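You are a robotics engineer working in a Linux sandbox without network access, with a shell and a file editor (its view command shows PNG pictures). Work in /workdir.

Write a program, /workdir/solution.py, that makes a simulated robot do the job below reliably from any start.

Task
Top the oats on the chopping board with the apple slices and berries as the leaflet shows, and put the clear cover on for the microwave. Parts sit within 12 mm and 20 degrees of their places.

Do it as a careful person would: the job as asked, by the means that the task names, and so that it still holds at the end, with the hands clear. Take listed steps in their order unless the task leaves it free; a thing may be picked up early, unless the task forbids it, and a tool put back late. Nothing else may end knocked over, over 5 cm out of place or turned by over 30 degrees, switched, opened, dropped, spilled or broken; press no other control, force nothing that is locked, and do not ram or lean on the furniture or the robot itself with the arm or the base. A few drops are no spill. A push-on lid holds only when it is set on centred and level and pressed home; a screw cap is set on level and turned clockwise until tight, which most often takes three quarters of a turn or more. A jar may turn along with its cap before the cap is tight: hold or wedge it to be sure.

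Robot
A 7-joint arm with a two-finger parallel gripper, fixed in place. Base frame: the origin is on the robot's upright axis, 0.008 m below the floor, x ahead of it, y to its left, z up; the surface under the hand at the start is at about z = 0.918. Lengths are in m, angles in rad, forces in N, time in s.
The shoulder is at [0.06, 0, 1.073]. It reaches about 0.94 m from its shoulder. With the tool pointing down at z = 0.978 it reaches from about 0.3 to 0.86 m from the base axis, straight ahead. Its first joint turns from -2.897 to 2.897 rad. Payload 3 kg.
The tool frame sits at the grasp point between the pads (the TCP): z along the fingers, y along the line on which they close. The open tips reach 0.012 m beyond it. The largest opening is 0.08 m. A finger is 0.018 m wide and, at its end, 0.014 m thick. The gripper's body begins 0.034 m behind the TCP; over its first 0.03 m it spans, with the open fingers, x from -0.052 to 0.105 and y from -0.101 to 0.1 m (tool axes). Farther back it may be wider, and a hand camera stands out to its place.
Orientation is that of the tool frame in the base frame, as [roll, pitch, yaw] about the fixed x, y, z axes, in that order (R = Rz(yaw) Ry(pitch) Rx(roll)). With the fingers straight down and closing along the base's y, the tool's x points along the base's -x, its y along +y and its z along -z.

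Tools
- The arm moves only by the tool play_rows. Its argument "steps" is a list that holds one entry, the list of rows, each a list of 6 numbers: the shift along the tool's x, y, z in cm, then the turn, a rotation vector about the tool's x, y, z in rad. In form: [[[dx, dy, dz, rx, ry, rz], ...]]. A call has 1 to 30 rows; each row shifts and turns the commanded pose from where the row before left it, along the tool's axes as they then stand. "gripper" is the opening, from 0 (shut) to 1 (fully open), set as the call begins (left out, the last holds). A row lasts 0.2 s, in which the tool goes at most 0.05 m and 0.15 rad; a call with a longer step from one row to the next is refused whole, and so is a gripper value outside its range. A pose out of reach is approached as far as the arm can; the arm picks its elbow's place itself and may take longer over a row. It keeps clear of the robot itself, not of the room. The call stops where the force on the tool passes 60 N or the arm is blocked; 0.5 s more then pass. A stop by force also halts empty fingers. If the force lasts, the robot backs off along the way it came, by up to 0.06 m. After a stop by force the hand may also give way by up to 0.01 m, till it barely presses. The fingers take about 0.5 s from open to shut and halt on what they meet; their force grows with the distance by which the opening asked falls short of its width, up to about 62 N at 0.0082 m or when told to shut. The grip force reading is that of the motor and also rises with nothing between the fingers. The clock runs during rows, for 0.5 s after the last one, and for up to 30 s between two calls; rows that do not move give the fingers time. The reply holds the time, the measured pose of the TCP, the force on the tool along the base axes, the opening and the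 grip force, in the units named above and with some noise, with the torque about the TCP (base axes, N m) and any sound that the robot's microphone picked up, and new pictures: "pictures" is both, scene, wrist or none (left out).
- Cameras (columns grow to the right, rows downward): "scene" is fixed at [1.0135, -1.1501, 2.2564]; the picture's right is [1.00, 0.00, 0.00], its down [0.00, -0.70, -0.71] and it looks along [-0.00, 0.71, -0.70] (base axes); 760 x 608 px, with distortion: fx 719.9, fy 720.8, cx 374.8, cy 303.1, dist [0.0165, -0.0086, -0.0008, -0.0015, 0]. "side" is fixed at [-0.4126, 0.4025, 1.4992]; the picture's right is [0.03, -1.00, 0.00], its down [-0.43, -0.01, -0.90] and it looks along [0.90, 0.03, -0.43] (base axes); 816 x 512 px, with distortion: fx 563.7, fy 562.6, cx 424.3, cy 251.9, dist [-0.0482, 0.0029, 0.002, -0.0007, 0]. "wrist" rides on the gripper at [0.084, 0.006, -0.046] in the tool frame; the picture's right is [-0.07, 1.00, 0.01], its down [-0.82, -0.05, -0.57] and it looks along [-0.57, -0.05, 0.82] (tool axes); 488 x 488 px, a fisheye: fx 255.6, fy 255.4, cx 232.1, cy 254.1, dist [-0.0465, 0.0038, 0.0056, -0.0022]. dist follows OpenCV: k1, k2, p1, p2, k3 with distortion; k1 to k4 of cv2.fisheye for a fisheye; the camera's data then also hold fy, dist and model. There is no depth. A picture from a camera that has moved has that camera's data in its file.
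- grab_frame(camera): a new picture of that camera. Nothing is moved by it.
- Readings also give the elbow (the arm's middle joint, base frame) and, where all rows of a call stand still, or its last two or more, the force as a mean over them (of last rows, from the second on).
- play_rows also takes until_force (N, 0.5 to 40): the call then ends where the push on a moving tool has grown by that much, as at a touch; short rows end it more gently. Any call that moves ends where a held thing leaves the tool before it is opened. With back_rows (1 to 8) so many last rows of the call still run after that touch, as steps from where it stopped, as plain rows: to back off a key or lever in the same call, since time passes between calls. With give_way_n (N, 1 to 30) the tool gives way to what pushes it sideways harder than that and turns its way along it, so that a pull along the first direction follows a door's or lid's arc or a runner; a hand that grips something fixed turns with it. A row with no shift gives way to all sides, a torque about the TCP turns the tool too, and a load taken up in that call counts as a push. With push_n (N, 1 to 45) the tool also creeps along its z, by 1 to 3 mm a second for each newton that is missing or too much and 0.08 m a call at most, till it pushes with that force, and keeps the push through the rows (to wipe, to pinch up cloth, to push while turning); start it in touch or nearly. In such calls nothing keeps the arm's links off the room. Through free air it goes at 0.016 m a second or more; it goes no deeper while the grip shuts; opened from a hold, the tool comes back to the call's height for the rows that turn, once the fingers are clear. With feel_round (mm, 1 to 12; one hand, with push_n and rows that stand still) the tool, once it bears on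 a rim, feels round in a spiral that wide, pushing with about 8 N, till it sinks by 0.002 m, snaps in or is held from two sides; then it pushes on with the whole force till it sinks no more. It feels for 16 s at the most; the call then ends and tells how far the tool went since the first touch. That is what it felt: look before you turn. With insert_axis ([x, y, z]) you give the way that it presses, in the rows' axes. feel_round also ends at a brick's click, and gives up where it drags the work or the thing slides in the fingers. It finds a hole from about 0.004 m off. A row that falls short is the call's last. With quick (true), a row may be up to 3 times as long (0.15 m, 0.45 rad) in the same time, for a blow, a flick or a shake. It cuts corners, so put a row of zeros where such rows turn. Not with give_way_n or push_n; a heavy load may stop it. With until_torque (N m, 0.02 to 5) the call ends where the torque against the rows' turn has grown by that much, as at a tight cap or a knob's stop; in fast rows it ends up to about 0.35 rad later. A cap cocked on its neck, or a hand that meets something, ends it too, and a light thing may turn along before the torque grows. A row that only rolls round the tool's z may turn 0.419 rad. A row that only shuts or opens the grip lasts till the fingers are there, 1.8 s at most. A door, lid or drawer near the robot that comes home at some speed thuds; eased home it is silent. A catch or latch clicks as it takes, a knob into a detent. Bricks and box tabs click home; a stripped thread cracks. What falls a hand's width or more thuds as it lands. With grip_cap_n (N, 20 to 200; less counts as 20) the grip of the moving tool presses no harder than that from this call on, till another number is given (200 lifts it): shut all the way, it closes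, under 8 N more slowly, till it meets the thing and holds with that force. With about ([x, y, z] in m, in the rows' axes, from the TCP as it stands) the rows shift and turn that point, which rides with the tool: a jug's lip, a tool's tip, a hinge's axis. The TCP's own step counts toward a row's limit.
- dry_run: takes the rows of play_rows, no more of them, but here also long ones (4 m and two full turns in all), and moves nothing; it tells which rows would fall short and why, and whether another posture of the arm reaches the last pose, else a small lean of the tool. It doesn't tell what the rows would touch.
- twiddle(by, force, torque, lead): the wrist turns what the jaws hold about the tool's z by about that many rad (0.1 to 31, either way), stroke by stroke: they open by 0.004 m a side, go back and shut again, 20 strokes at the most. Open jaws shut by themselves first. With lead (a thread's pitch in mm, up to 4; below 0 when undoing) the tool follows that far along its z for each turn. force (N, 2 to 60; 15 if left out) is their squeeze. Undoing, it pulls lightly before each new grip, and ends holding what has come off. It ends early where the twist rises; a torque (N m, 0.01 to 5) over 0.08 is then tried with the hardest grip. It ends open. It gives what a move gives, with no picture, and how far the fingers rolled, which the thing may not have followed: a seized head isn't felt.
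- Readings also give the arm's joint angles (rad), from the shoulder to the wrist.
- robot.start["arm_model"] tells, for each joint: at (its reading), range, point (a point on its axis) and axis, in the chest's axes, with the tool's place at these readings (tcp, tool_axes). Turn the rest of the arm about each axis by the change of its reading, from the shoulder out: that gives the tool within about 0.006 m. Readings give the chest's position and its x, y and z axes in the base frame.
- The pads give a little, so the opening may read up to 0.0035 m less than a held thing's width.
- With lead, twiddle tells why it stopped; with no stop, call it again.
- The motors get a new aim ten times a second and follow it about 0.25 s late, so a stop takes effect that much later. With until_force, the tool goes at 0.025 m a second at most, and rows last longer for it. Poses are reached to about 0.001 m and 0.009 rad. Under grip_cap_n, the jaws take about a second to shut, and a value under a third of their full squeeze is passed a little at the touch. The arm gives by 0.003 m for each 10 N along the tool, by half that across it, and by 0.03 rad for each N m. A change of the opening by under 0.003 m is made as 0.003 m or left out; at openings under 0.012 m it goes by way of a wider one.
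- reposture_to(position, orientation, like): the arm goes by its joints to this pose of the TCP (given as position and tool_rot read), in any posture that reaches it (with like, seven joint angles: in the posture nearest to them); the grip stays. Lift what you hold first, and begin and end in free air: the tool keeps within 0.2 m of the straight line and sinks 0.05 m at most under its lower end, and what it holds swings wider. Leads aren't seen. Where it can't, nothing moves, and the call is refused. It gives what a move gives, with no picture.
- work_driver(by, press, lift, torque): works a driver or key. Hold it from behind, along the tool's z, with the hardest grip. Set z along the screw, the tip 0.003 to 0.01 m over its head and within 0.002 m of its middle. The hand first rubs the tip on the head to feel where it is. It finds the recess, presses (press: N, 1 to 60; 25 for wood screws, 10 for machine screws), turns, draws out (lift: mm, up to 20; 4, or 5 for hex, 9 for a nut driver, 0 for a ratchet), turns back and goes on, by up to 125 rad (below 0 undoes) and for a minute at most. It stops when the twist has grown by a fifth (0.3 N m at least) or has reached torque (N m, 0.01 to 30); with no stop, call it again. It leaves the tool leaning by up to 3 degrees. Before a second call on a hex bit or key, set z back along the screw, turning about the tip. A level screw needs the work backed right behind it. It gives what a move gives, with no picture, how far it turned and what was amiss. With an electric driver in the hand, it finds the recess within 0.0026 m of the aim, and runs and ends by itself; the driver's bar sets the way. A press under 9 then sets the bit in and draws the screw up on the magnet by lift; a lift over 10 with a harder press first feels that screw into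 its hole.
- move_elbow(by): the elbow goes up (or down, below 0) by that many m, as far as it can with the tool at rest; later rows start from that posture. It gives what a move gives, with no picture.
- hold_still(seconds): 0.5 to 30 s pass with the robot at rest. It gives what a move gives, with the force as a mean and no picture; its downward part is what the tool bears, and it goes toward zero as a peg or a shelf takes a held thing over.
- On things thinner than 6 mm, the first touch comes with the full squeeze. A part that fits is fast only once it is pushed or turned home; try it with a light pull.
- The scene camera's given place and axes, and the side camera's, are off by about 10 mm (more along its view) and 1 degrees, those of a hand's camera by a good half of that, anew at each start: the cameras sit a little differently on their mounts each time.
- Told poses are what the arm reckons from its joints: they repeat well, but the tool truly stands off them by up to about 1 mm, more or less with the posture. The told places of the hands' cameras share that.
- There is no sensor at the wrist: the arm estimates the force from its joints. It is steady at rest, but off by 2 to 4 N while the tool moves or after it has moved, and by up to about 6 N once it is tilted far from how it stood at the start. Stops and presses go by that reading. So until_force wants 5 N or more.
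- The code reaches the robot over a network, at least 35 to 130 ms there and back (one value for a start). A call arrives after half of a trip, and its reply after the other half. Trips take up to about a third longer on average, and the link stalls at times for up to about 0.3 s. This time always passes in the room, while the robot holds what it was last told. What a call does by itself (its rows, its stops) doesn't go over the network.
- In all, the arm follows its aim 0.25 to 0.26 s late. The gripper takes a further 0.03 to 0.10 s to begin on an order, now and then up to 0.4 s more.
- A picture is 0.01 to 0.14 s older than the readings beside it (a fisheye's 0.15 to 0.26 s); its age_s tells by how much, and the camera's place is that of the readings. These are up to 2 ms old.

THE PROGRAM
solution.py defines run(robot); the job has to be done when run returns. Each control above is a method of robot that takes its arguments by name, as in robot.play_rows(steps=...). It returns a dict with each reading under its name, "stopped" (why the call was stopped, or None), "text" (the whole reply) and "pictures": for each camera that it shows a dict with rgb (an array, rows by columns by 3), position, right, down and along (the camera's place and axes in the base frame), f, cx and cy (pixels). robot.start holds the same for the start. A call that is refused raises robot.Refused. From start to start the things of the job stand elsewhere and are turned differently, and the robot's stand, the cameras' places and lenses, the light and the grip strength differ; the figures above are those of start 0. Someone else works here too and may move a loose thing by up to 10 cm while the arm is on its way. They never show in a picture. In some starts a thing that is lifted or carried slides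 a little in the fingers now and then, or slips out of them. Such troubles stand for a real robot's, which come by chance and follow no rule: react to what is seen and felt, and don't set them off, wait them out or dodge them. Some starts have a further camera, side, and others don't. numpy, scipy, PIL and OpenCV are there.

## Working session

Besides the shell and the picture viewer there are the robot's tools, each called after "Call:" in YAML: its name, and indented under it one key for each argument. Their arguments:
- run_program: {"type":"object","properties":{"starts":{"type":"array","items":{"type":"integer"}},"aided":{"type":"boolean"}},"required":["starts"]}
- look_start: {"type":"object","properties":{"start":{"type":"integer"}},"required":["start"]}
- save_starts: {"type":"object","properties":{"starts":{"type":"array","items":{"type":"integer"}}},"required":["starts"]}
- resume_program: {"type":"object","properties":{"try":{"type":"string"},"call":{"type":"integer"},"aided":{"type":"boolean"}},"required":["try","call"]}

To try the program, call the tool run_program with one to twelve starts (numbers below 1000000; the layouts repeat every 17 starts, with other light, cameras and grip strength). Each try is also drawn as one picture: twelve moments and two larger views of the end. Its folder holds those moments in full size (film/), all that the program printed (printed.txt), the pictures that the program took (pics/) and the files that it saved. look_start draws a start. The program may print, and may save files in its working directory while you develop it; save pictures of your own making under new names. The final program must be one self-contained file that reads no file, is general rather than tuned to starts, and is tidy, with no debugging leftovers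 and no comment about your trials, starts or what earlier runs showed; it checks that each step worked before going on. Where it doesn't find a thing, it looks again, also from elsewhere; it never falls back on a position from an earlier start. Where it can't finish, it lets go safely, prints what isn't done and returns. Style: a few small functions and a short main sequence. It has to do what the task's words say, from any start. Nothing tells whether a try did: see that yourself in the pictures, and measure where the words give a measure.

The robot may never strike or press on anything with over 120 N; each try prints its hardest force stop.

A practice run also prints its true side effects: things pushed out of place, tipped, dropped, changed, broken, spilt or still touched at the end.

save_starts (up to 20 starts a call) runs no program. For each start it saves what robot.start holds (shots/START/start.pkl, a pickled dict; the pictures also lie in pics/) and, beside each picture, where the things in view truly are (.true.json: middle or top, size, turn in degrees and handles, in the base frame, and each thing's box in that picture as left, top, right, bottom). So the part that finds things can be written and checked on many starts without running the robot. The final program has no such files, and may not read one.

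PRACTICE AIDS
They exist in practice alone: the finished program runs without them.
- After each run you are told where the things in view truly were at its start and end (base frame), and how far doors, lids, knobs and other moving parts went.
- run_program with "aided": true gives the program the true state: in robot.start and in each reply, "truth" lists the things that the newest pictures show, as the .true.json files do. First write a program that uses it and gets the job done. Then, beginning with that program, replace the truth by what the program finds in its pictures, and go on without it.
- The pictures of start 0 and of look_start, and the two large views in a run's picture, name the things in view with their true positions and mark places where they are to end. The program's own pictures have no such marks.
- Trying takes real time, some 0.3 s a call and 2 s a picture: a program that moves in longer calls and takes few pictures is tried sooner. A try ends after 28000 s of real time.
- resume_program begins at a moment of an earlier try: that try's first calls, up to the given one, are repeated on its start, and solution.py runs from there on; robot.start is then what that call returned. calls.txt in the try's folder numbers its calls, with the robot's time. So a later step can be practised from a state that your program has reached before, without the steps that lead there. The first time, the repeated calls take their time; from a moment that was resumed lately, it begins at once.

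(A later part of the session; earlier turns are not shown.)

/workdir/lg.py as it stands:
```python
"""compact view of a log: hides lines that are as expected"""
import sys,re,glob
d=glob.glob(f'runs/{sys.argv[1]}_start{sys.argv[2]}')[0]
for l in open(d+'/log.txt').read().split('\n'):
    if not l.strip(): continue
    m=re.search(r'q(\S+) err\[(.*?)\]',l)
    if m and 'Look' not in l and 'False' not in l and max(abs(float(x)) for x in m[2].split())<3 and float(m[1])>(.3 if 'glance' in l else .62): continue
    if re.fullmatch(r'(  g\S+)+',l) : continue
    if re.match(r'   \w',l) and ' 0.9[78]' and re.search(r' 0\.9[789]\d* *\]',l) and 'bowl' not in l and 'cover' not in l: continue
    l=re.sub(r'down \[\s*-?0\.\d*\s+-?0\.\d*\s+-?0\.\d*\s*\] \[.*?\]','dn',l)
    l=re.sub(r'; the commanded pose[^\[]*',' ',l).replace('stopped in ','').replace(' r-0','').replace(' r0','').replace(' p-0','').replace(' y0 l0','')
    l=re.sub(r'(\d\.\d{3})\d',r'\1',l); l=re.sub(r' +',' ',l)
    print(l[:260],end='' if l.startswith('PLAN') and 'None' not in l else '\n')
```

Call:
run_program:
  starts: [3101,3102,3103,3104,3105,3106,3107,3108,3109,3110]
  aided: true

```text
start 3101: the program ran to its end; ended at 2929 s after 1786 calls; force stops 0; side effects: bk black0 was dropped, not set down; picture: runs/051_start3101/film.png
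truly, at the start (base frame, m): oat bowl middle [0.548, 0.357, 0.954], turned -33.0 degrees; apple slice middle [0.688, 0.333, 0.928], turned -17.0 degrees; blackberry middle [0.697, 0.148, 0.917], turned -123.0 degrees; apple slice middle [0.818, 0.299, 0.914], turned -42.0 degrees; blackberry middle [0.799, 0.248, 0.917], turned -121.0 degrees; apple slice middle [0.658, 0.411, 0.928], turned 126.0 degrees; blackberry middle [0.611, 0.232, 0.931], turned 142.0 degrees; raspberry middle [0.622, 0.269, 0.93], turned 117.0 degrees; microwave cover middle [0.431, 0.503, 0.953], turned -20.0 degrees; chopping board middle [0.546, 0.382, 0.913], turned -46.0 degrees; apple middle [0.277, 0.552, 0.939], turned -161.0 degrees
truly, at the end (base frame, m): oat bowl middle [0.548, 0.357, 0.954], turned -33.0 degrees; apple slice middle [0.571, 0.393, 0.981], turned 57.0 degrees; blackberry middle [0.542, 0.302, 0.984], turned -154.0 degrees; apple slice middle [0.504, 0.36, 0.981], turned 176.0 degrees; blackberry middle [0.799, 0.248, 0.917], turned -121.0 degrees; apple slice middle [0.567, 0.32, 0.981], turned -61.0 degrees; blackberry middle [0.527, 0.395, 0.984], turned 140.0 degrees; raspberry middle [0.549, 0.354, 0.983], turned 129.0 degrees; microwave cover middle [0.431, 0.503, 0.953], turned -20.0 degrees; chopping board middle [0.546, 0.382, 0.913], turned -46.0 degrees; apple middle [0.277, 0.552, 0.939], turned -161.0 degrees; leaflet middle [0.616, 0.683, 1.031], turned -41.0 degrees
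truly, parts that move: kitchen scale tare button slides from 0 (shut) to 2 (open) mm: -0 at the start, -0 to -0 on the way, -0 at the end
Looking again: drop. / Looking again: drop. / Looking again: drop. / Looking again: drop. / Looking again: the blackberry is not where it was seen. / Not in place: blackberry, blackberry, cover.

start 3102: the program ran to its end; ended at 1179 s after 627 calls; force stops 0; side effects: none; picture: runs/051_start3102/film.png
truly, at the start (base frame, m): oat bowl middle [0.45, 0.432, 0.959], turned -45.0 degrees; apple slice middle [0.433, 0.28, 0.928], turned -137.0 degrees; blackberry middle [0.659, 0.378, 0.937], turned -74.0 degrees; apple slice middle [0.582, 0.222, 0.934], turned -35.0 degrees; blackberry middle [0.581, 0.357, 0.937], turned 72.0 degrees; apple slice middle [0.589, 0.469, 0.934], turned 155.0 degrees; blackberry middle [0.386, 0.347, 0.937], turned 109.0 degrees; raspberry middle [0.644, 0.315, 0.936], turned -123.0 degrees; microwave cover middle [0.311, 0.542, 0.959], turned -137.0 degrees; chopping board middle [0.45, 0.443, 0.918], turned -40.0 degrees
truly, at the end (base frame, m): oat bowl middle [0.45, 0.432, 0.959], turned -45.0 degrees; apple slice middle [0.479, 0.461, 0.987], turned 45.0 degrees; blackberry middle [0.439, 0.474, 0.99], turned -44.0 degrees; apple slice middle [0.46, 0.393, 0.987], turned -75.0 degrees; blackberry middle [0.419, 0.401, 0.99], turned -3.0 degrees; apple slice middle [0.411, 0.442, 0.987], turned 165.0 degrees; blackberry middle [0.493, 0.421, 0.99], turned -146.0 degrees; raspberry middle [0.45, 0.429, 0.989], turned -101.0 degrees; microwave cover middle [0.45, 0.432, 1.017], turned -152.0 degrees; chopping board middle [0.45, 0.443, 0.918], turned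 -40.0 degrees; leaflet middle [0.509, 0.735, 1.049], turned -40.0 degrees; apple middle [0.167, 0.613, 0.944], turned -150.0 degrees
Looking again: drop. / Looking again: drop. / Looking again: drop. / Looking again: drop. / The oats are topped and covered.

start 3103: the program ran to its end; ended at 1577 s after 846 calls; force stops 0; side effects: none; picture: runs/051_start3103/film.png
truly, at the start (base frame, m): oat bowl middle [0.494, 0.544, 0.966], turned -47.0 degrees; apple slice middle [0.45, 0.425, 0.94], turned -20.0 degrees; blackberry middle [0.62, 0.501, 0.943], turned 130.0 degrees; apple slice middle [0.654, 0.545, 0.94], turned -47.0 degrees; blackberry middle [0.427, 0.657, 0.943], turned -31.0 degrees; apple slice middle [0.498, 0.363, 0.94], turned -69.0 degrees; blackberry middle [0.587, 0.487, 0.943], turned -34.0 degrees; raspberry middle [0.587, 0.579, 0.943], turned 167.0 degrees; microwave cover middle [0.285, 0.615, 0.965], turned -46.0 degrees
truly, at the end (base frame, m): oat bowl middle [0.394, 0.504, 0.966], turned -47.0 degrees; apple slice middle [0.402, 0.464, 0.993], turned -78.0 degrees; blackberry middle [0.361, 0.474, 0.996], turned 98.0 degrees; apple slice middle [0.424, 0.532, 0.993], turned -137.0 degrees; blackberry middle [0.435, 0.492, 0.996], turned -92.0 degrees; apple slice middle [0.354, 0.516, 0.993], turned 163.0 degrees; blackberry middle [0.384, 0.546, 0.996], turned 23.0 degrees; raspberry middle [0.396, 0.506, 0.996], turned 143.0 degrees; microwave cover middle [0.392, 0.507, 1.023], turned -66.0 degrees; apple middle [0.188, 0.731, 0.95], turned -71.0 degrees; chopping board middle [0.459, 0.555, 0.925], turned -43.0 degrees; leaflet middle [0.54, 0.855, 1.056], turned -42.0 degrees
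truly, parts that move: kitchen scale tare button slides from 0 (shut) to 2 (open) mm: -0 at the start, -0 to -0 on the way, -0 at the end
Looking again: the apple slice was not gripped. / Looking again: drop. / Looking again: drop. / Looking again: drop. / Looking again: drop. / The oats are topped and covered.

start 3104: the program ran to its end; ended at 2680 s after 1654 calls; force stops 0; side effects: none; picture: runs/051_start3104/film.png
truly, at the start (base frame, m): oat bowl middle [0.585, 0.38, 0.965], turned -41.0 degrees; apple slice middle [0.613, 0.218, 0.939], turned -55.0 degrees; blackberry middle [0.646, 0.132, 0.929], turned 126.0 degrees; apple slice middle [0.706, 0.325, 0.939], turned 129.0 degrees; blackberry middle [0.669, 0.498, 0.929], turned -95.0 degrees; apple slice middle [0.782, 0.334, 0.939], turned 144.0 degrees; blackberry middle [0.854, 0.284, 0.929], turned -75.0 degrees; raspberry middle [0.657, 0.217, 0.942], turned -164.0 degrees; microwave cover middle [0.46, 0.521, 0.964], turned 53.0 degrees; chopping board middle [0.585, 0.394, 0.925], turned -49.0 degrees
truly, at the end (base frame, m): oat bowl middle [0.528, 0.385, 0.965], turned -41.0 degrees; apple slice middle [0.541, 0.346, 0.992], turned -72.0 degrees; blackberry middle [0.516, 0.424, 0.996], turned 174.0 degrees; apple slice middle [0.551, 0.419, 0.992], turned 43.0 degrees; blackberry middle [0.58, 0.36, 0.995], turned -121.0 degrees; apple slice middle [0.489, 0.391, 0.992], turned 169.0 degrees; blackberry middle [0.5, 0.351, 0.996], turned 155.0 degrees; raspberry middle [0.531, 0.387, 0.995], turned 177.0 degrees; microwave cover middle [0.46, 0.521, 0.964], turned 53.0 degrees; apple middle [0.33, 0.604, 0.951], turned -158.0 degrees; chopping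 board middle [0.585, 0.394, 0.925], turned -49.0 degrees; leaflet middle [0.687, 0.674, 1.051], turned -49.0 degrees; pot holder middle [0.24, 0.761, 0.921], its own corners [[0.098, 0.781, 0.922], [0.203, 0.625, 0.921], [0.375, 0.741, 0.921], [0.27, 0.897, 0.922]], 100% lying open
truly, parts that move: kitchen scale tare button slides from 0 (shut) to 2 (open) mm: -0 at the start, -0 to -0 on the way, -0 at the end
Looking again: drop. / Looking again: drop. / Looking again: drop. / Looking again: drop. / Looking again: the apple slice is not where it was seen. / Not in place: blackberry, cover.

start 3105: the program ran to its end; ended at 2581 s after 1285 calls; force stops 0; side effects: none; picture: runs/051_start3105/film.png
truly, at the start (base frame, m): oat bowl middle [0.556, 0.438, 0.966], turned -34.0 degrees; apple slice middle [0.631, 0.541, 0.94], turned -6.0 degrees; blackberry middle [0.708, 0.399, 0.943], turned 70.0 degrees; apple slice middle [0.756, 0.441, 0.94], turned 136.0 degrees; blackberry middle [0.486, 0.327, 0.928], turned -24.0 degrees; apple slice middle [0.43, 0.419, 0.94], turned -29.0 degrees; blackberry middle [0.588, 0.283, 0.943], turned 29.0 degrees; raspberry middle [0.704, 0.271, 0.943], turned 86.0 degrees; microwave cover middle [0.444, 0.581, 0.965], turned -85.0 degrees; chopping board middle [0.568, 0.454, 0.925], turned -44.0 degrees
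truly, at the end (base frame, m): oat bowl middle [0.517, 0.434, 0.966], turned -34.0 degrees; apple slice middle [0.54, 0.468, 0.993], turned 56.0 degrees; blackberry middle [0.492, 0.398, 0.996], turned 51.0 degrees; apple slice middle [0.535, 0.396, 0.993], turned -64.0 degrees; blackberry middle [0.56, 0.431, 0.996], turned 92.0 degrees; apple slice middle [0.476, 0.437, 0.993], turned 174.0 degrees; blackberry middle [0.497, 0.472, 0.996], turned 70.0 degrees; raspberry middle [0.519, 0.437, 0.996], turned 75.0 degrees; microwave cover middle [0.518, 0.431, 1.023], turned -91.0 degrees; apple middle [0.278, 0.637, 0.95], turned -155.0 degrees; chopping board middle [0.568, 0.454, 0.925], turned -44.0 degrees; leaflet middle [0.643, 0.741, 1.048], turned -44.0 degrees
truly, parts that move: kitchen scale tare button slides from 0 (shut) to 2 (open) mm: -0 at the start, -0 to -0 on the way, -0 at the end
ing again: drop. / Looking again: the apple slice is not where it was seen. / Looking again: the apple slice is not where it was seen. / Looking again: the apple slice is not where it was seen. / Looking again: the apple slice is not where it was seen. / Looking again: the apple slice is not where it was seen. / Looking again: the apple slice is not where it was seen. / Looking again: the apple slice is not where it was seen. / Looking again: the apple slice is not where it was seen. / Looking again: the apple slice is not where it was seen. / Looking again: the apple slice is not where it was seen. / Looking again: the apple slice is not where it was seen. / The oats are topped and covered.

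start 3106: the program ran to its end; ended at 1113 s after 581 calls; force stops 0; side effects: none; picture: runs/051_start3106/film.png
truly, at the start (base frame, m): oat bowl middle [0.55, 0.551, 0.949], turned -143.0 degrees; apple slice middle [0.653, 0.304, 0.909], turned 62.0 degrees; blackberry middle [0.525, 0.366, 0.926], turned -100.0 degrees; apple slice middle [0.685, 0.38, 0.923], turned 109.0 degrees; blackberry middle [0.573, 0.342, 0.926], turned 20.0 degrees; apple slice middle [0.476, 0.462, 0.923], turned -119.0 degrees; blackberry middle [0.51, 0.413, 0.926], turned -55.0 degrees; raspberry middle [0.701, 0.493, 0.926], turned 44.0 degrees; microwave cover middle [0.381, 0.586, 0.948], turned -81.0 degrees
truly, at the end (base frame, m): oat bowl middle [0.55, 0.551, 0.949], turned -143.0 degrees; apple slice middle [0.566, 0.589, 0.976], turned 66.0 degrees; blackberry middle [0.594, 0.557, 0.979], turned -167.0 degrees; apple slice middle [0.575, 0.518, 0.976], turned -53.0 degrees; blackberry middle [0.523, 0.587, 0.979], turned 57.0 degrees; apple slice middle [0.509, 0.546, 0.976], turned 7.0 degrees; blackberry middle [0.532, 0.512, 0.979], turned -63.0 degrees; raspberry middle [0.546, 0.552, 0.979], turned 28.0 degrees; microwave cover middle [0.549, 0.554, 1.006], turned -103.0 degrees; chopping board middle [0.512, 0.53, 0.908], turned -41.0 degrees; leaflet middle [0.571, 0.82, 1.034], turned -41.0 degrees; apple middle [0.217, 0.692, 0.933], turned -109.0 degrees
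Looking again: drop. / Looking again: drop. / Looking again: drop. / Looking again: drop. / The oats are topped and covered.

start 3107: the program ran to its end; ended at 1162 s after 617 calls; force stops 0; side effects: bk black1 was dropped, not set down; picture: runs/051_start3107/film.png
truly, at the start (base frame, m): oat bowl middle [0.457, 0.308, 0.946], turned 38.0 degrees; apple slice middle [0.548, 0.451, 0.925], turned 51.0 degrees; blackberry middle [0.586, 0.257, 0.929], turned -6.0 degrees; apple slice middle [0.612, 0.521, 0.925], turned -71.0 degrees; blackberry middle [0.682, 0.249, 0.929], turned -136.0 degrees; apple slice middle [0.771, 0.275, 0.925], turned 50.0 degrees; blackberry middle [0.636, 0.186, 0.929], turned -150.0 degrees; raspberry middle [0.618, 0.399, 0.928], turned 2.0 degrees; microwave cover middle [0.372, 0.506, 0.95], turned 19.0 degrees; chopping board middle [0.546, 0.421, 0.911], turned -52.0 degrees
truly, at the end (base frame, m): oat bowl middle [0.502, 0.335, 0.951], turned 40.0 degrees; apple slice middle [0.542, 0.341, 0.978], turned 10.0 degrees; blackberry middle [0.517, 0.377, 0.982], turned -71.0 degrees; apple slice middle [0.488, 0.296, 0.978], turned -110.0 degrees; blackberry middle [0.531, 0.3, 0.982], turned -82.0 degrees; apple slice middle [0.476, 0.366, 0.978], turned 130.0 degrees; blackberry middle [0.458, 0.327, 0.982], turned 160.0 degrees; raspberry middle [0.505, 0.334, 0.981], turned -26.0 degrees; microwave cover middle [0.502, 0.337, 1.008], turned 1.0 degrees; chopping board middle [0.547, 0.421, 0.911], turned -52.0 degrees; apple middle [0.287, 0.636, 0.937], turned -139.0 degrees; leaflet middle [0.667, 0.697, 1.043], turned -51.0 degrees
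truly, parts that move: kitchen scale tare button slides from 0 (shut) to 2 (open) mm: -0 at the start, -0 to -0 on the way, -0 at the end
Looking again: drop. / Looking again: the apple slice was not gripped. / Looking again: drop. / Looking again: drop. / The oats are topped and covered.

start 3108: the program ran to its end; ended at 1318 s after 774 calls; force stops 0; side effects: none; picture: runs/051_start3108/film.png
truly, at the start (base frame, m): oat bowl middle [0.474, 0.44, 0.947], turned -32.0 degrees; apple slice middle [0.288, 0.422, 0.909], turned 120.0 degrees; blackberry middle [0.562, 0.558, 0.911], turned -38.0 degrees; apple slice middle [0.632, 0.477, 0.908], turned -38.0 degrees; blackberry middle [0.663, 0.341, 0.911], turned -77.0 degrees; apple slice middle [0.485, 0.26, 0.908], turned 33.0 degrees; blackberry middle [0.468, 0.614, 0.911], turned 60.0 degrees; raspberry middle [0.434, 0.637, 0.911], turned -11.0 degrees; microwave cover middle [0.321, 0.58, 0.946], turned 180.0 degrees; chopping board middle [0.436, 0.474, 0.907], turned -40.0 degrees; apple middle [0.155, 0.628, 0.933], turned -55.0 degrees
truly, at the end (base frame, m): oat bowl middle [0.39, 0.43, 0.947], turned -32.0 degrees; apple slice middle [0.409, 0.392, 0.974], turned -62.0 degrees; blackberry middle [0.435, 0.428, 0.977], turned -86.0 degrees; apple slice middle [0.35, 0.431, 0.974], turned -2.0 degrees; blackberry middle [0.371, 0.467, 0.978], turned -80.0 degrees; apple slice middle [0.413, 0.465, 0.974], turned 58.0 degrees; blackberry middle [0.367, 0.392, 0.978], turned 58.0 degrees; raspberry middle [0.386, 0.431, 0.977], turned 9.0 degrees; microwave cover middle [0.39, 0.429, 1.005], turned 178.0 degrees; chopping board middle [0.436, 0.474, 0.907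], turned -40.0 degrees; apple middle [0.155, 0.628, 0.933], turned -55.0 degrees; leaflet middle [0.49, 0.767, 1.037], turned -40.0 degrees
truly, parts that move: kitchen scale tare button slides from 0 (shut) to 2 (open) mm: -0 at the start, -0 to -0 on the way, -0 at the end
Looking again: drop. / Looking again: drop. / Looking again: drop. / Looking again: drop. / The oats are topped and covered.

start 3109: the program ran to its end; ended at 804 s after 512 calls; force stops 0; side effects: none; picture: runs/051_start3109/film.png
truly, at the start (base frame, m): oat bowl middle [0.494, 0.453, 0.96], turned -39.0 degrees; apple slice middle [0.382, 0.395, 0.929], turned 26.0 degrees; blackberry middle [0.632, 0.423, 0.937], turned -135.0 degrees; apple slice middle [0.619, 0.256, 0.934], turned -121.0 degrees; blackberry middle [0.54, 0.245, 0.922], turned -9.0 degrees; apple slice middle [0.584, 0.302, 0.934], turned 92.0 degrees; blackberry middle [0.702, 0.381, 0.937], turned -7.0 degrees; raspberry middle [0.652, 0.535, 0.922], turned -87.0 degrees; microwave cover middle [0.335, 0.588, 0.959], turned 2.0 degrees; apple middle [0.202, 0.639, 0.944], turned -129.0 degrees; chopping board middle [0.491, 0.474, 0.919], turned -39.0 degrees
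truly, at the end (base frame, m): oat bowl middle [0.494, 0.453, 0.96], turned -39.0 degrees; apple slice middle [0.509, 0.414, 0.987], turned -68.0 degrees; blackberry middle [0.538, 0.446, 0.99], turned -98.0 degrees; apple slice middle [0.454, 0.459, 0.987], turned 171.0 degrees; blackberry middle [0.467, 0.418, 0.99], turned -17.0 degrees; apple slice middle [0.52, 0.484, 0.987], turned 51.0 degrees; blackberry middle [0.478, 0.493, 0.99], turned 14.0 degrees; raspberry middle [0.491, 0.454, 0.989], turned -179.0 degrees; microwave cover middle [0.494, 0.453, 1.017], turned -5.0 degrees; chopping board middle [0.491, 0.474, 0.919], turned -39.0 degrees; apple middle [0.202, 0.639, 0.944], turned -129.0 degrees; leaflet middle [0.517, 0.758, 1.044], turned -36.0 degrees
truly, parts that move: kitchen scale tare button slides from 0 (shut) to 2 (open) mm: -0 at the start, -0 to -0 on the way, -0 at the end
Looking again: drop. / Looking again: drop. / The oats are topped and covered.

start 3110: the program ran to its end; ended at 1341 s after 764 calls; force stops 0; side effects: none; picture: runs/051_start3110/film.png
truly, at the start (base frame, m): oat bowl middle [0.414, 0.174, 0.939], turned -145.0 degrees; apple slice middle [0.417, 0.363, 0.928], turned 38.0 degrees; blackberry middle [0.596, 0.458, 0.932], turned -81.0 degrees; apple slice middle [0.597, 0.52, 0.914], turned 94.0 degrees; blackberry middle [0.526, 0.44, 0.932], turned 28.0 degrees; apple slice middle [0.751, 0.333, 0.915], turned -130.0 degrees; blackberry middle [0.532, 0.592, 0.917], turned 122.0 degrees; raspberry middle [0.62, 0.401, 0.931], turned -82.0 degrees; microwave cover middle [0.358, 0.496, 0.953], turned -83.0 degrees; chopping board middle [0.479, 0.46, 0.913], turned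 -48.0 degrees
truly, at the end (base frame, m): oat bowl middle [0.467, 0.164, 0.939], turned -146.0 degrees; apple slice middle [0.484, 0.202, 0.967], turned 64.0 degrees; blackberry middle [0.51, 0.167, 0.97], turned -152.0 degrees; apple slice middle [0.426, 0.162, 0.967], turned -176.0 degrees; blackberry middle [0.442, 0.201, 0.97], turned 62.0 degrees; apple slice middle [0.49, 0.131, 0.967], turned 124.0 degrees; blackberry middle [0.446, 0.124, 0.97], turned 142.0 degrees; raspberry middle [0.47, 0.161, 0.969], turned -55.0 degrees; microwave cover middle [0.466, 0.163, 0.997], turned -106.0 degrees; chopping board middle [0.479, 0.46, 0.913], turned -48.0 degrees
truly, parts that move: kitchen scale tare button slides from 0 (shut) to 2 (open) mm: -0 at the start, -0 to -0 on the way, -0 at the end
Looking again: drop. / Looking again: drop. / Looking again: drop. / Looking again: drop. / The oats are topped and covered.
```

```bash
cd /workdir && ls && wc -l src/*.py && python3 lg.py 051 3101 | tail -60
```

```text
common.py
data
dev.py
ed.py
ev.py
exp
final_v1.py.txt
final_v2.py.txt
geo.py
lg.py
lib.py
mk.sh
odd.sh
p.py
p1.py
p10.py
p11.py
p12.py
p2.py
p3.py
p4.py
p5.py
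p6.py
p7.py
p8.py
p9.py
pics
runs
shots
solution.py
src
src_v1
src_v2
src_v3
src_v4
src_v5
src_v6
src_v7
start0
t1.py
t10.py
t11.py
t12.py
t13.py
t14.py
t15.py
t16.py
t17.py
t18.py
t19.py
t2.py
t20.py
t21.py
t22.py
t23.py
t24.py
t25.py
t26.py
t27.py
t28.py
t29.py
t3.py
t30.py
t31.py
t32.py
t33.py
t34.py
t35.py
t36.py
t37.py
t38.py
t39.py
t4.py
t40.py
t41.py
t42.py
t43.py
t44.py
t45.py
t46.py
t47.py
t48.py
t49.py
t5.py
t50.py
t51.py
t52.py
t53.py
t54.py
t55.py
t56.py
t57.py
t6.py
t7.py
t8.py
t9.py
v
   85 src/a_head.py
  113 src/b_view.py
   48 src/c_board.py
  232 src/d_things.py
  121 src/e_room.py
  191 src/f_arm.py
  270 src/g_kitchen.py
  321 src/h_handle.py
  153 src/i_job.py
 1534 total
PLAN 666 t 1213.4 blackberry None
PLAN 672 t 1236.1 apple slice None
PLAN 683 t 1247.1 raspberry [0.551 0.352 0.987] h-75 w69 wd0.021 sl0.013 c0.57 -> [0.690 0.271 0.935] h-75 w82 dn g27.0>26.7@0.1 g24.3>23.7@0.0 g21.3>20.6@0.0 g25.6>25.8@0.0 g23.4>22.7@0.0 g20.3>19.8@1.1 dn g24.0>23.8@0.0
PLAN 716 t 1289.9 raspberry [0.690 0.271 0.934] h-75 w82 wd0.021 sl0.013 c0.22 -> [0.548 0.352 0.988] h-70 w74 dn g27.0>26.9@0.0 g24.5>23.8@0.0 g21.4>21.0@0.1 g26.0>25.9@0.1 g23.5>22.9@0.1 g20.5>20.2@2.1 B dn B g24.0>24.2@0.0
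PLAN 743 t 1329.6 blackberry None
PLAN 749 t 1351.3 apple slice None
PLAN 758 t 1359.3 raspberry [0.548 0.350 0.987] h-75 w69 wd0.021 sl0.013 c0.69 -> [0.691 0.268 0.935] h-75 w82 dn g27.0>27.2@0.0 g24.8>24.2@0.0 g21.8>21.1@0.1 g26.1>26.2@0.1 g23.8>23.2@0.1 g20.8>20.3@0.8 dn g24.0>24.3@0.1
 m211 black [0.571 0.418 0.984] q0.55 err[44.8 23.3 0.2] tilt0
PLAN 796 t 1409.3 raspberry [0.691 0.270 0.934] h-75 w82 wd0.021 sl0.013 c0.22 -> [0.549 0.350 0.988] h-70 w74 dn g27.0>27.4@0.0 g25.0>24.3@0.1 g21.9>21.4@0.1 g26.4>26.4@0.0 g24.0>23.4@0.1 g21.0>20.5@0.7 g25.5>25.4@0.0 g23.0>22.6@0.1 g20.2>19.8@1.2 B dn B g24.0>23.8@0.1
PLAN 829 t 1461.2 blackberry None
PLAN 838 t 1488.3 apple slice None
PLAN 848 t 1498.9 raspberry [0.549 0.35 0.987] h-75 w69 wd0.021 sl0.013 c0.22 -> [0.605 0.201 0.935] h-75 w85 dn g27.0>26.9@0.0 g24.5>23.8@0.0 g21.4>21.0@0.5 g26.0>25.9@0.1 g23.5>22.9@0.1 g20.5>20.2@0.9 down [ 0.3 -1.2 -0.6] [-0.9, -1.1, 0.7] g24.0>24.2@0.0
PLAN 884 t 1547.9 raspberry [0.603 0.200 0.934] h-105 w55 wd0.021 sl0.013 c0.22 -> [0.548 0.352 0.988] h-70 w74 dn g27.0>27.0@0.1 g24.6>24.2@0.0 g21.8>21.1@0.0 g26.1>26.1@0.0 g23.7>23.0@0.0 g20.6>20.2@0.7 g25.2>25.3@0.0 g22.9>22.2@0.0 g19.8>19.5@1.2 B dn B g24.0>23.5@0.1
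PLAN 915 t 1591.1 blackberry None
PLAN 922 t 1614.1 apple slice None
PLAN 931 t 1621.9 raspberry [0.549 0.350 0.987] h-75 w69 wd0.021 sl0.013 c0.64 -> [0.691 0.268 0.935] h-75 w82 dn g27.0>27.5@0.1 g25.1>24.5@0.1 g22.1>21.4@0.0 g26.4>26.6@0.0 g24.2>23.5@0.1 g21.1>20.6@1.0 dn g24.0>23.7@0.1
PLAN 965 t 1665.9 raspberry [0.690 0.270 0.934] h-75 w82 wd0.021 sl0.013 c0.22 -> [0.549 0.350 0.988] h-70 w74 dn g27.0>26.7@0.1 g24.3>23.7@0.0 g21.3>20.8@1.1 B dn B g24.0>23.8@0.0
 m258 black [0.569 0.417 0.984] q0.53 err[42.6 22.1 0.2] tilt0
PLAN 994 t 1711.2 blackberry [0.567 0.419 0.988] h-45 w95 wd0.022 sl0.013 c1.10 -> [0.709 0.326 0.936] h-45 w108 glance259 False black [0.565 0.420 0.984] q0.36 err[38.6 25.8 0.2] tilt0 grip 0.034 0.2
 m262 black [0.565 0.419 0.984] q0.52 err[38.7 24.2 0.2] tilt0Looking again: the blackberry is not where it was seen.
SURVEY 1041 0.905 49 
 bowl [0.547 0.357 0.986] y327 l0 q0.74 
 cover [0.430 0.502 0.985] q0.80 
 black [0.799 0.249 0.916] q0.73
PLAN 1041 t 1812.1 blackberry None
PLAN 1047 t 1835.2 apple slice None
PLAN 1056 t 1843.2 raspberry [0.549 0.351 0.987] h-75 w69 wd0.021 sl0.013 c0.28 -> [0.605 0.201 0.935] h-75 w85 dn g27.0>26.9@0.0 g24.5>23.8@0.0 g21.4>20.8@0.7 g25.8>25.8@0.1 g23.4>22.7@0.0 g20.3>20.2@0.8 dn g24.0>24.2@0.2
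PLAN 1091 t 1886.7 raspberry [0.604 0.201 0.934] h-105 w55 wd0.021 sl0.013 c0.22 -> [0.552 0.353 0.988] h-71 w73 dn g27.0>27.0@0.0 g24.6>24.2@0.1 g21.8>21.1@0.1 g26.1>26.1@0.1 g23.7>23.0@0.0 g20.6>20.2@0.5 g25.2>25.3@0.1 g22.9>22.2@0.1 g19.8>19.5@1.9 B dn B g24.0>23.7@0.0
PLAN 1123 t 1936.4 blackberry None
PLAN 1130 t 1957.1 apple slice None
PLAN 1140 t 1965.8 raspberry [0.552 0.352 0.987] h-75 w69 wd0.021 sl0.013 c0.67 -> [0.684 0.262 0.935] h-75 w82 dn g27.0>26.6@0.0 g24.2>23.7@0.0 g21.3>20.6@0.9 dn g24.0>23.7@0.0
PLAN 1176 t 2010.0 raspberry [0.684 0.264 0.934] h-75 w82 wd0.021 sl0.013 c0.22 -> [0.549 0.350 0.988] h-71 w73 dn g27.0>26.7@0.0 g24.3>23.7@0.1 g21.3>20.8@0.6 g25.8>25.8@0.1 g23.4>22.7@0.1 g20.3>20.0@1.5 B dn B g24.0>24.0@0.1
PLAN 1206 t 2057.1 blackberry None
PLAN 1214 t 2079.9 apple slice None
PLAN 1224 t 2088.8 raspberry [0.549 0.350 0.987] h-75 w69 wd0.021 sl0.013 c0.23 -> [0.634 0.215 0.935] h-75 w84 dn g27.0>27.0@0.2 g24.6>24.0@0.1 g21.6>21.0@0.1 g26.0>25.9@0.0 g23.5>23.0@0.0 g20.6>20.2@1.5 down [-1. -0.1 -0.5] [-0.8, -1.1, 0.8] g24.0>24.2@0.1
PLAN 1259 t 2134.4 raspberry [0.631 0.215 0.934] h-90 w69 wd0.021 sl0.013 c0.22 -> [0.549 0.350 0.988] h-70 w74 dn g27.0>27.2@0.2 g24.8>24.2@0.0 g21.8>21.1@0.0 g26.1>26.2@0.1 g23.8>23.2@0.2 g20.8>20.2@0.1 g25.2>25.3@0.1 g22.9>22.2@0.0 g19.8>19.5@1.4 B dn B g24.0>24.5@0.0
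PLAN 1293 t 2186.8 blackberry None
PLAN 1301 t 2210.7 apple slice None
PLAN 1311 t 2219.6 raspberry [0.548 0.350 0.987] h-75 w69 wd0.021 sl0.013 c0.24 -> [0.634 0.215 0.935] h-75 w84 dn g27.0>27.5@0.0 g25.1>24.5@0.1 g22.1>21.4@0.0 g26.4>26.6@0.1 g24.2>23.5@0.0 g21.1>20.5@0.2 g25.5>25.4@0.0 g23.0>22.6@0.0 g20.2>19.5@1.1 dn g24.0>23.7@0.0
PLAN 1349 t 2265.8 raspberry [0.633 0.215 0.934] h-90 w69 wd0.021 sl0.013 c0.22 -> [0.548 0.353 0.988] h-70 w74 dn g27.0>26.7@0.0 g24.3>23.7@0.0 g21.3>20.8@0.8 B dn B g24.0>23.8@0.0
PLAN 1375 t 2306.1 blackberry None
PLAN 1382 t 2327.7 apple slice None
PLAN 1389 t 2334.1 raspberry [0.549 0.351 0.987] h-75 w69 wd0.021 sl0.013 c0.76 -> [0.684 0.262 0.935] h-75 w82 dn g27.0>26.9@0.0 g24.5>23.8@0.0 g21.4>21.0@0.0 g26.0>25.9@0.0 g23.5>22.9@0.0 g20.5>20.2@0.8 dn g24.0>24.2@0.1
PLAN 1426 t 2381.2 raspberry [0.684 0.265 0.934] h-75 w82 wd0.021 sl0.013 c0.22 -> [0.548 0.353 0.988] h-70 w74 dn g27.0>27.0@0.1 g24.6>24.2@0.0 g21.8>21.1@0.1 g26.1>26.1@0.0 g23.7>23.0@0.1 g20.6>20.2@0.3 g25.2>25.3@0.0 g22.9>22.2@0.0 g19.8>19.5@1.8 B dn B g24.0>23.7@0.1
PLAN 1459 t 2429.4 blackberry None
PLAN 1466 t 2450.8 apple slice None
PLAN 1473 t 2457.2 raspberry [0.548 0.351 0.987] h-75 w69 wd0.021 sl0.013 c0.70 -> [0.692 0.269 0.935] h-75 w82 dn g27.0>26.6@0.1 g24.2>23.7@0.1 g21.3>20.6@0.4 g25.6>25.6@0.1 g23.2>22.6@0.1 g20.2>19.8@1.4 dn g24.0>23.8@0.0
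PLAN 1511 t 2505.5 raspberry [0.691 0.272 0.934] h-75 w82 wd0.021 sl0.013 c0.22 -> [0.550 0.351 0.988] h-71 w73 dn g27.0>26.9@0.1 g24.5>23.8@0.0 g21.4>20.8@0.1 g25.8>25.8@0.0 g23.4>22.7@0.0 g20.3>19.8@0.7 g24.8>25.0@0.2 g22.6>21.9@0.1 g19.5>19.4@1.9 B dn B g24.0>24.3@0.0
PLAN 1541 t 2552.7 blackberry None
PLAN 1549 t 2578.0 apple slice None
PLAN 1556 t 2584.6 raspberry [0.549 0.350 0.987] h-75 w69 wd0.021 sl0.013 c0.22 -> [0.634 0.215 0.935] h-75 w84 dn g27.0>27.4@0.1 g25.0>24.3@0.1 g21.9>21.3@0.1 g26.3>26.2@0.1 g23.8>23.4@0.0 g21.0>20.3@0.1 g25.3>25.3@0.0 g22.9>22.2@0.1 g19.8>19.5@1.1 dn g24.0>23.5@0.1
PLAN 1594 t 2633.3 raspberry [0.632 0.215 0.934] h-90 w69 wd0.021 sl0.013 c0.22 -> [0.551 0.353 0.988] h-71 w73 dn g27.0>27.5@0.0 g25.1>24.5@0.2 g22.1>21.4@0.1 g26.4>26.6@0.0 g24.2>23.5@0.2 g21.1>20.6@0.8 B dn B g24.0>23.7@0.0
PLAN 1623 t 2679.3 blackberry None
PLAN 1630 t 2701.5 apple slice None
PLAN 1640 t 2710.7 raspberry [0.552 0.353 0.987] h-75 w69 wd0.021 sl0.013 c0.59 -> [0.684 0.264 0.935] h-75 w82 dn g27.0>26.6@0.1 g24.2>23.7@0.1 g21.3>20.8@1.5 dn g24.0>23.8@0.1
PLAN 1672 t 2752.7 raspberry [0.684 0.263 0.934] h-75 w82 wd0.021 sl0.013 c0.22 -> [0.550 0.351 0.988] h-71 w73 dn g27.0>26.9@0.1 g24.5>23.8@0.1 g21.4>21.0@0.7 g26.0>25.9@0.1 g23.5>22.9@0.1 g20.5>20.2@0.6 g25.2>25.1@0.0 g22.7>22.1@0.1 g19.7>19.5@1.6 B dn B g24.0>23.5@0.0
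PLAN 1704 t 2801.0 blackberry None
PLAN 1711 t 2824.4 apple slice None
PLAN 1720 t 2832.5 raspberry [0.550 0.351 0.987] h-75 w69 wd0.021 sl0.013 c0.24 -> [0.684 0.264 0.935] h-75 w82 down [-0.1 -1.3 -0.3] [-0.9, -2.0, 1.4] g27.0>26.6@0.1 g24.2>23.5@0.1 g21.1>20.8@1.6 dn g24.0>23.8@0.0
PLAN 1752 t 2876.2 raspberry [0.684 0.265 0.934] h-75 w82 wd0.021 sl0.013 c0.22 -> [0.549 0.351 0.988] h-71 w73 dn g27.0>26.9@0.0 g24.5>23.8@0.0 g21.4>21.0@0.6 g26.0>25.9@0.0 g23.5>22.9@0.1 g20.5>20.2@1.5 B dn B g24.0>24.2@0.0
```

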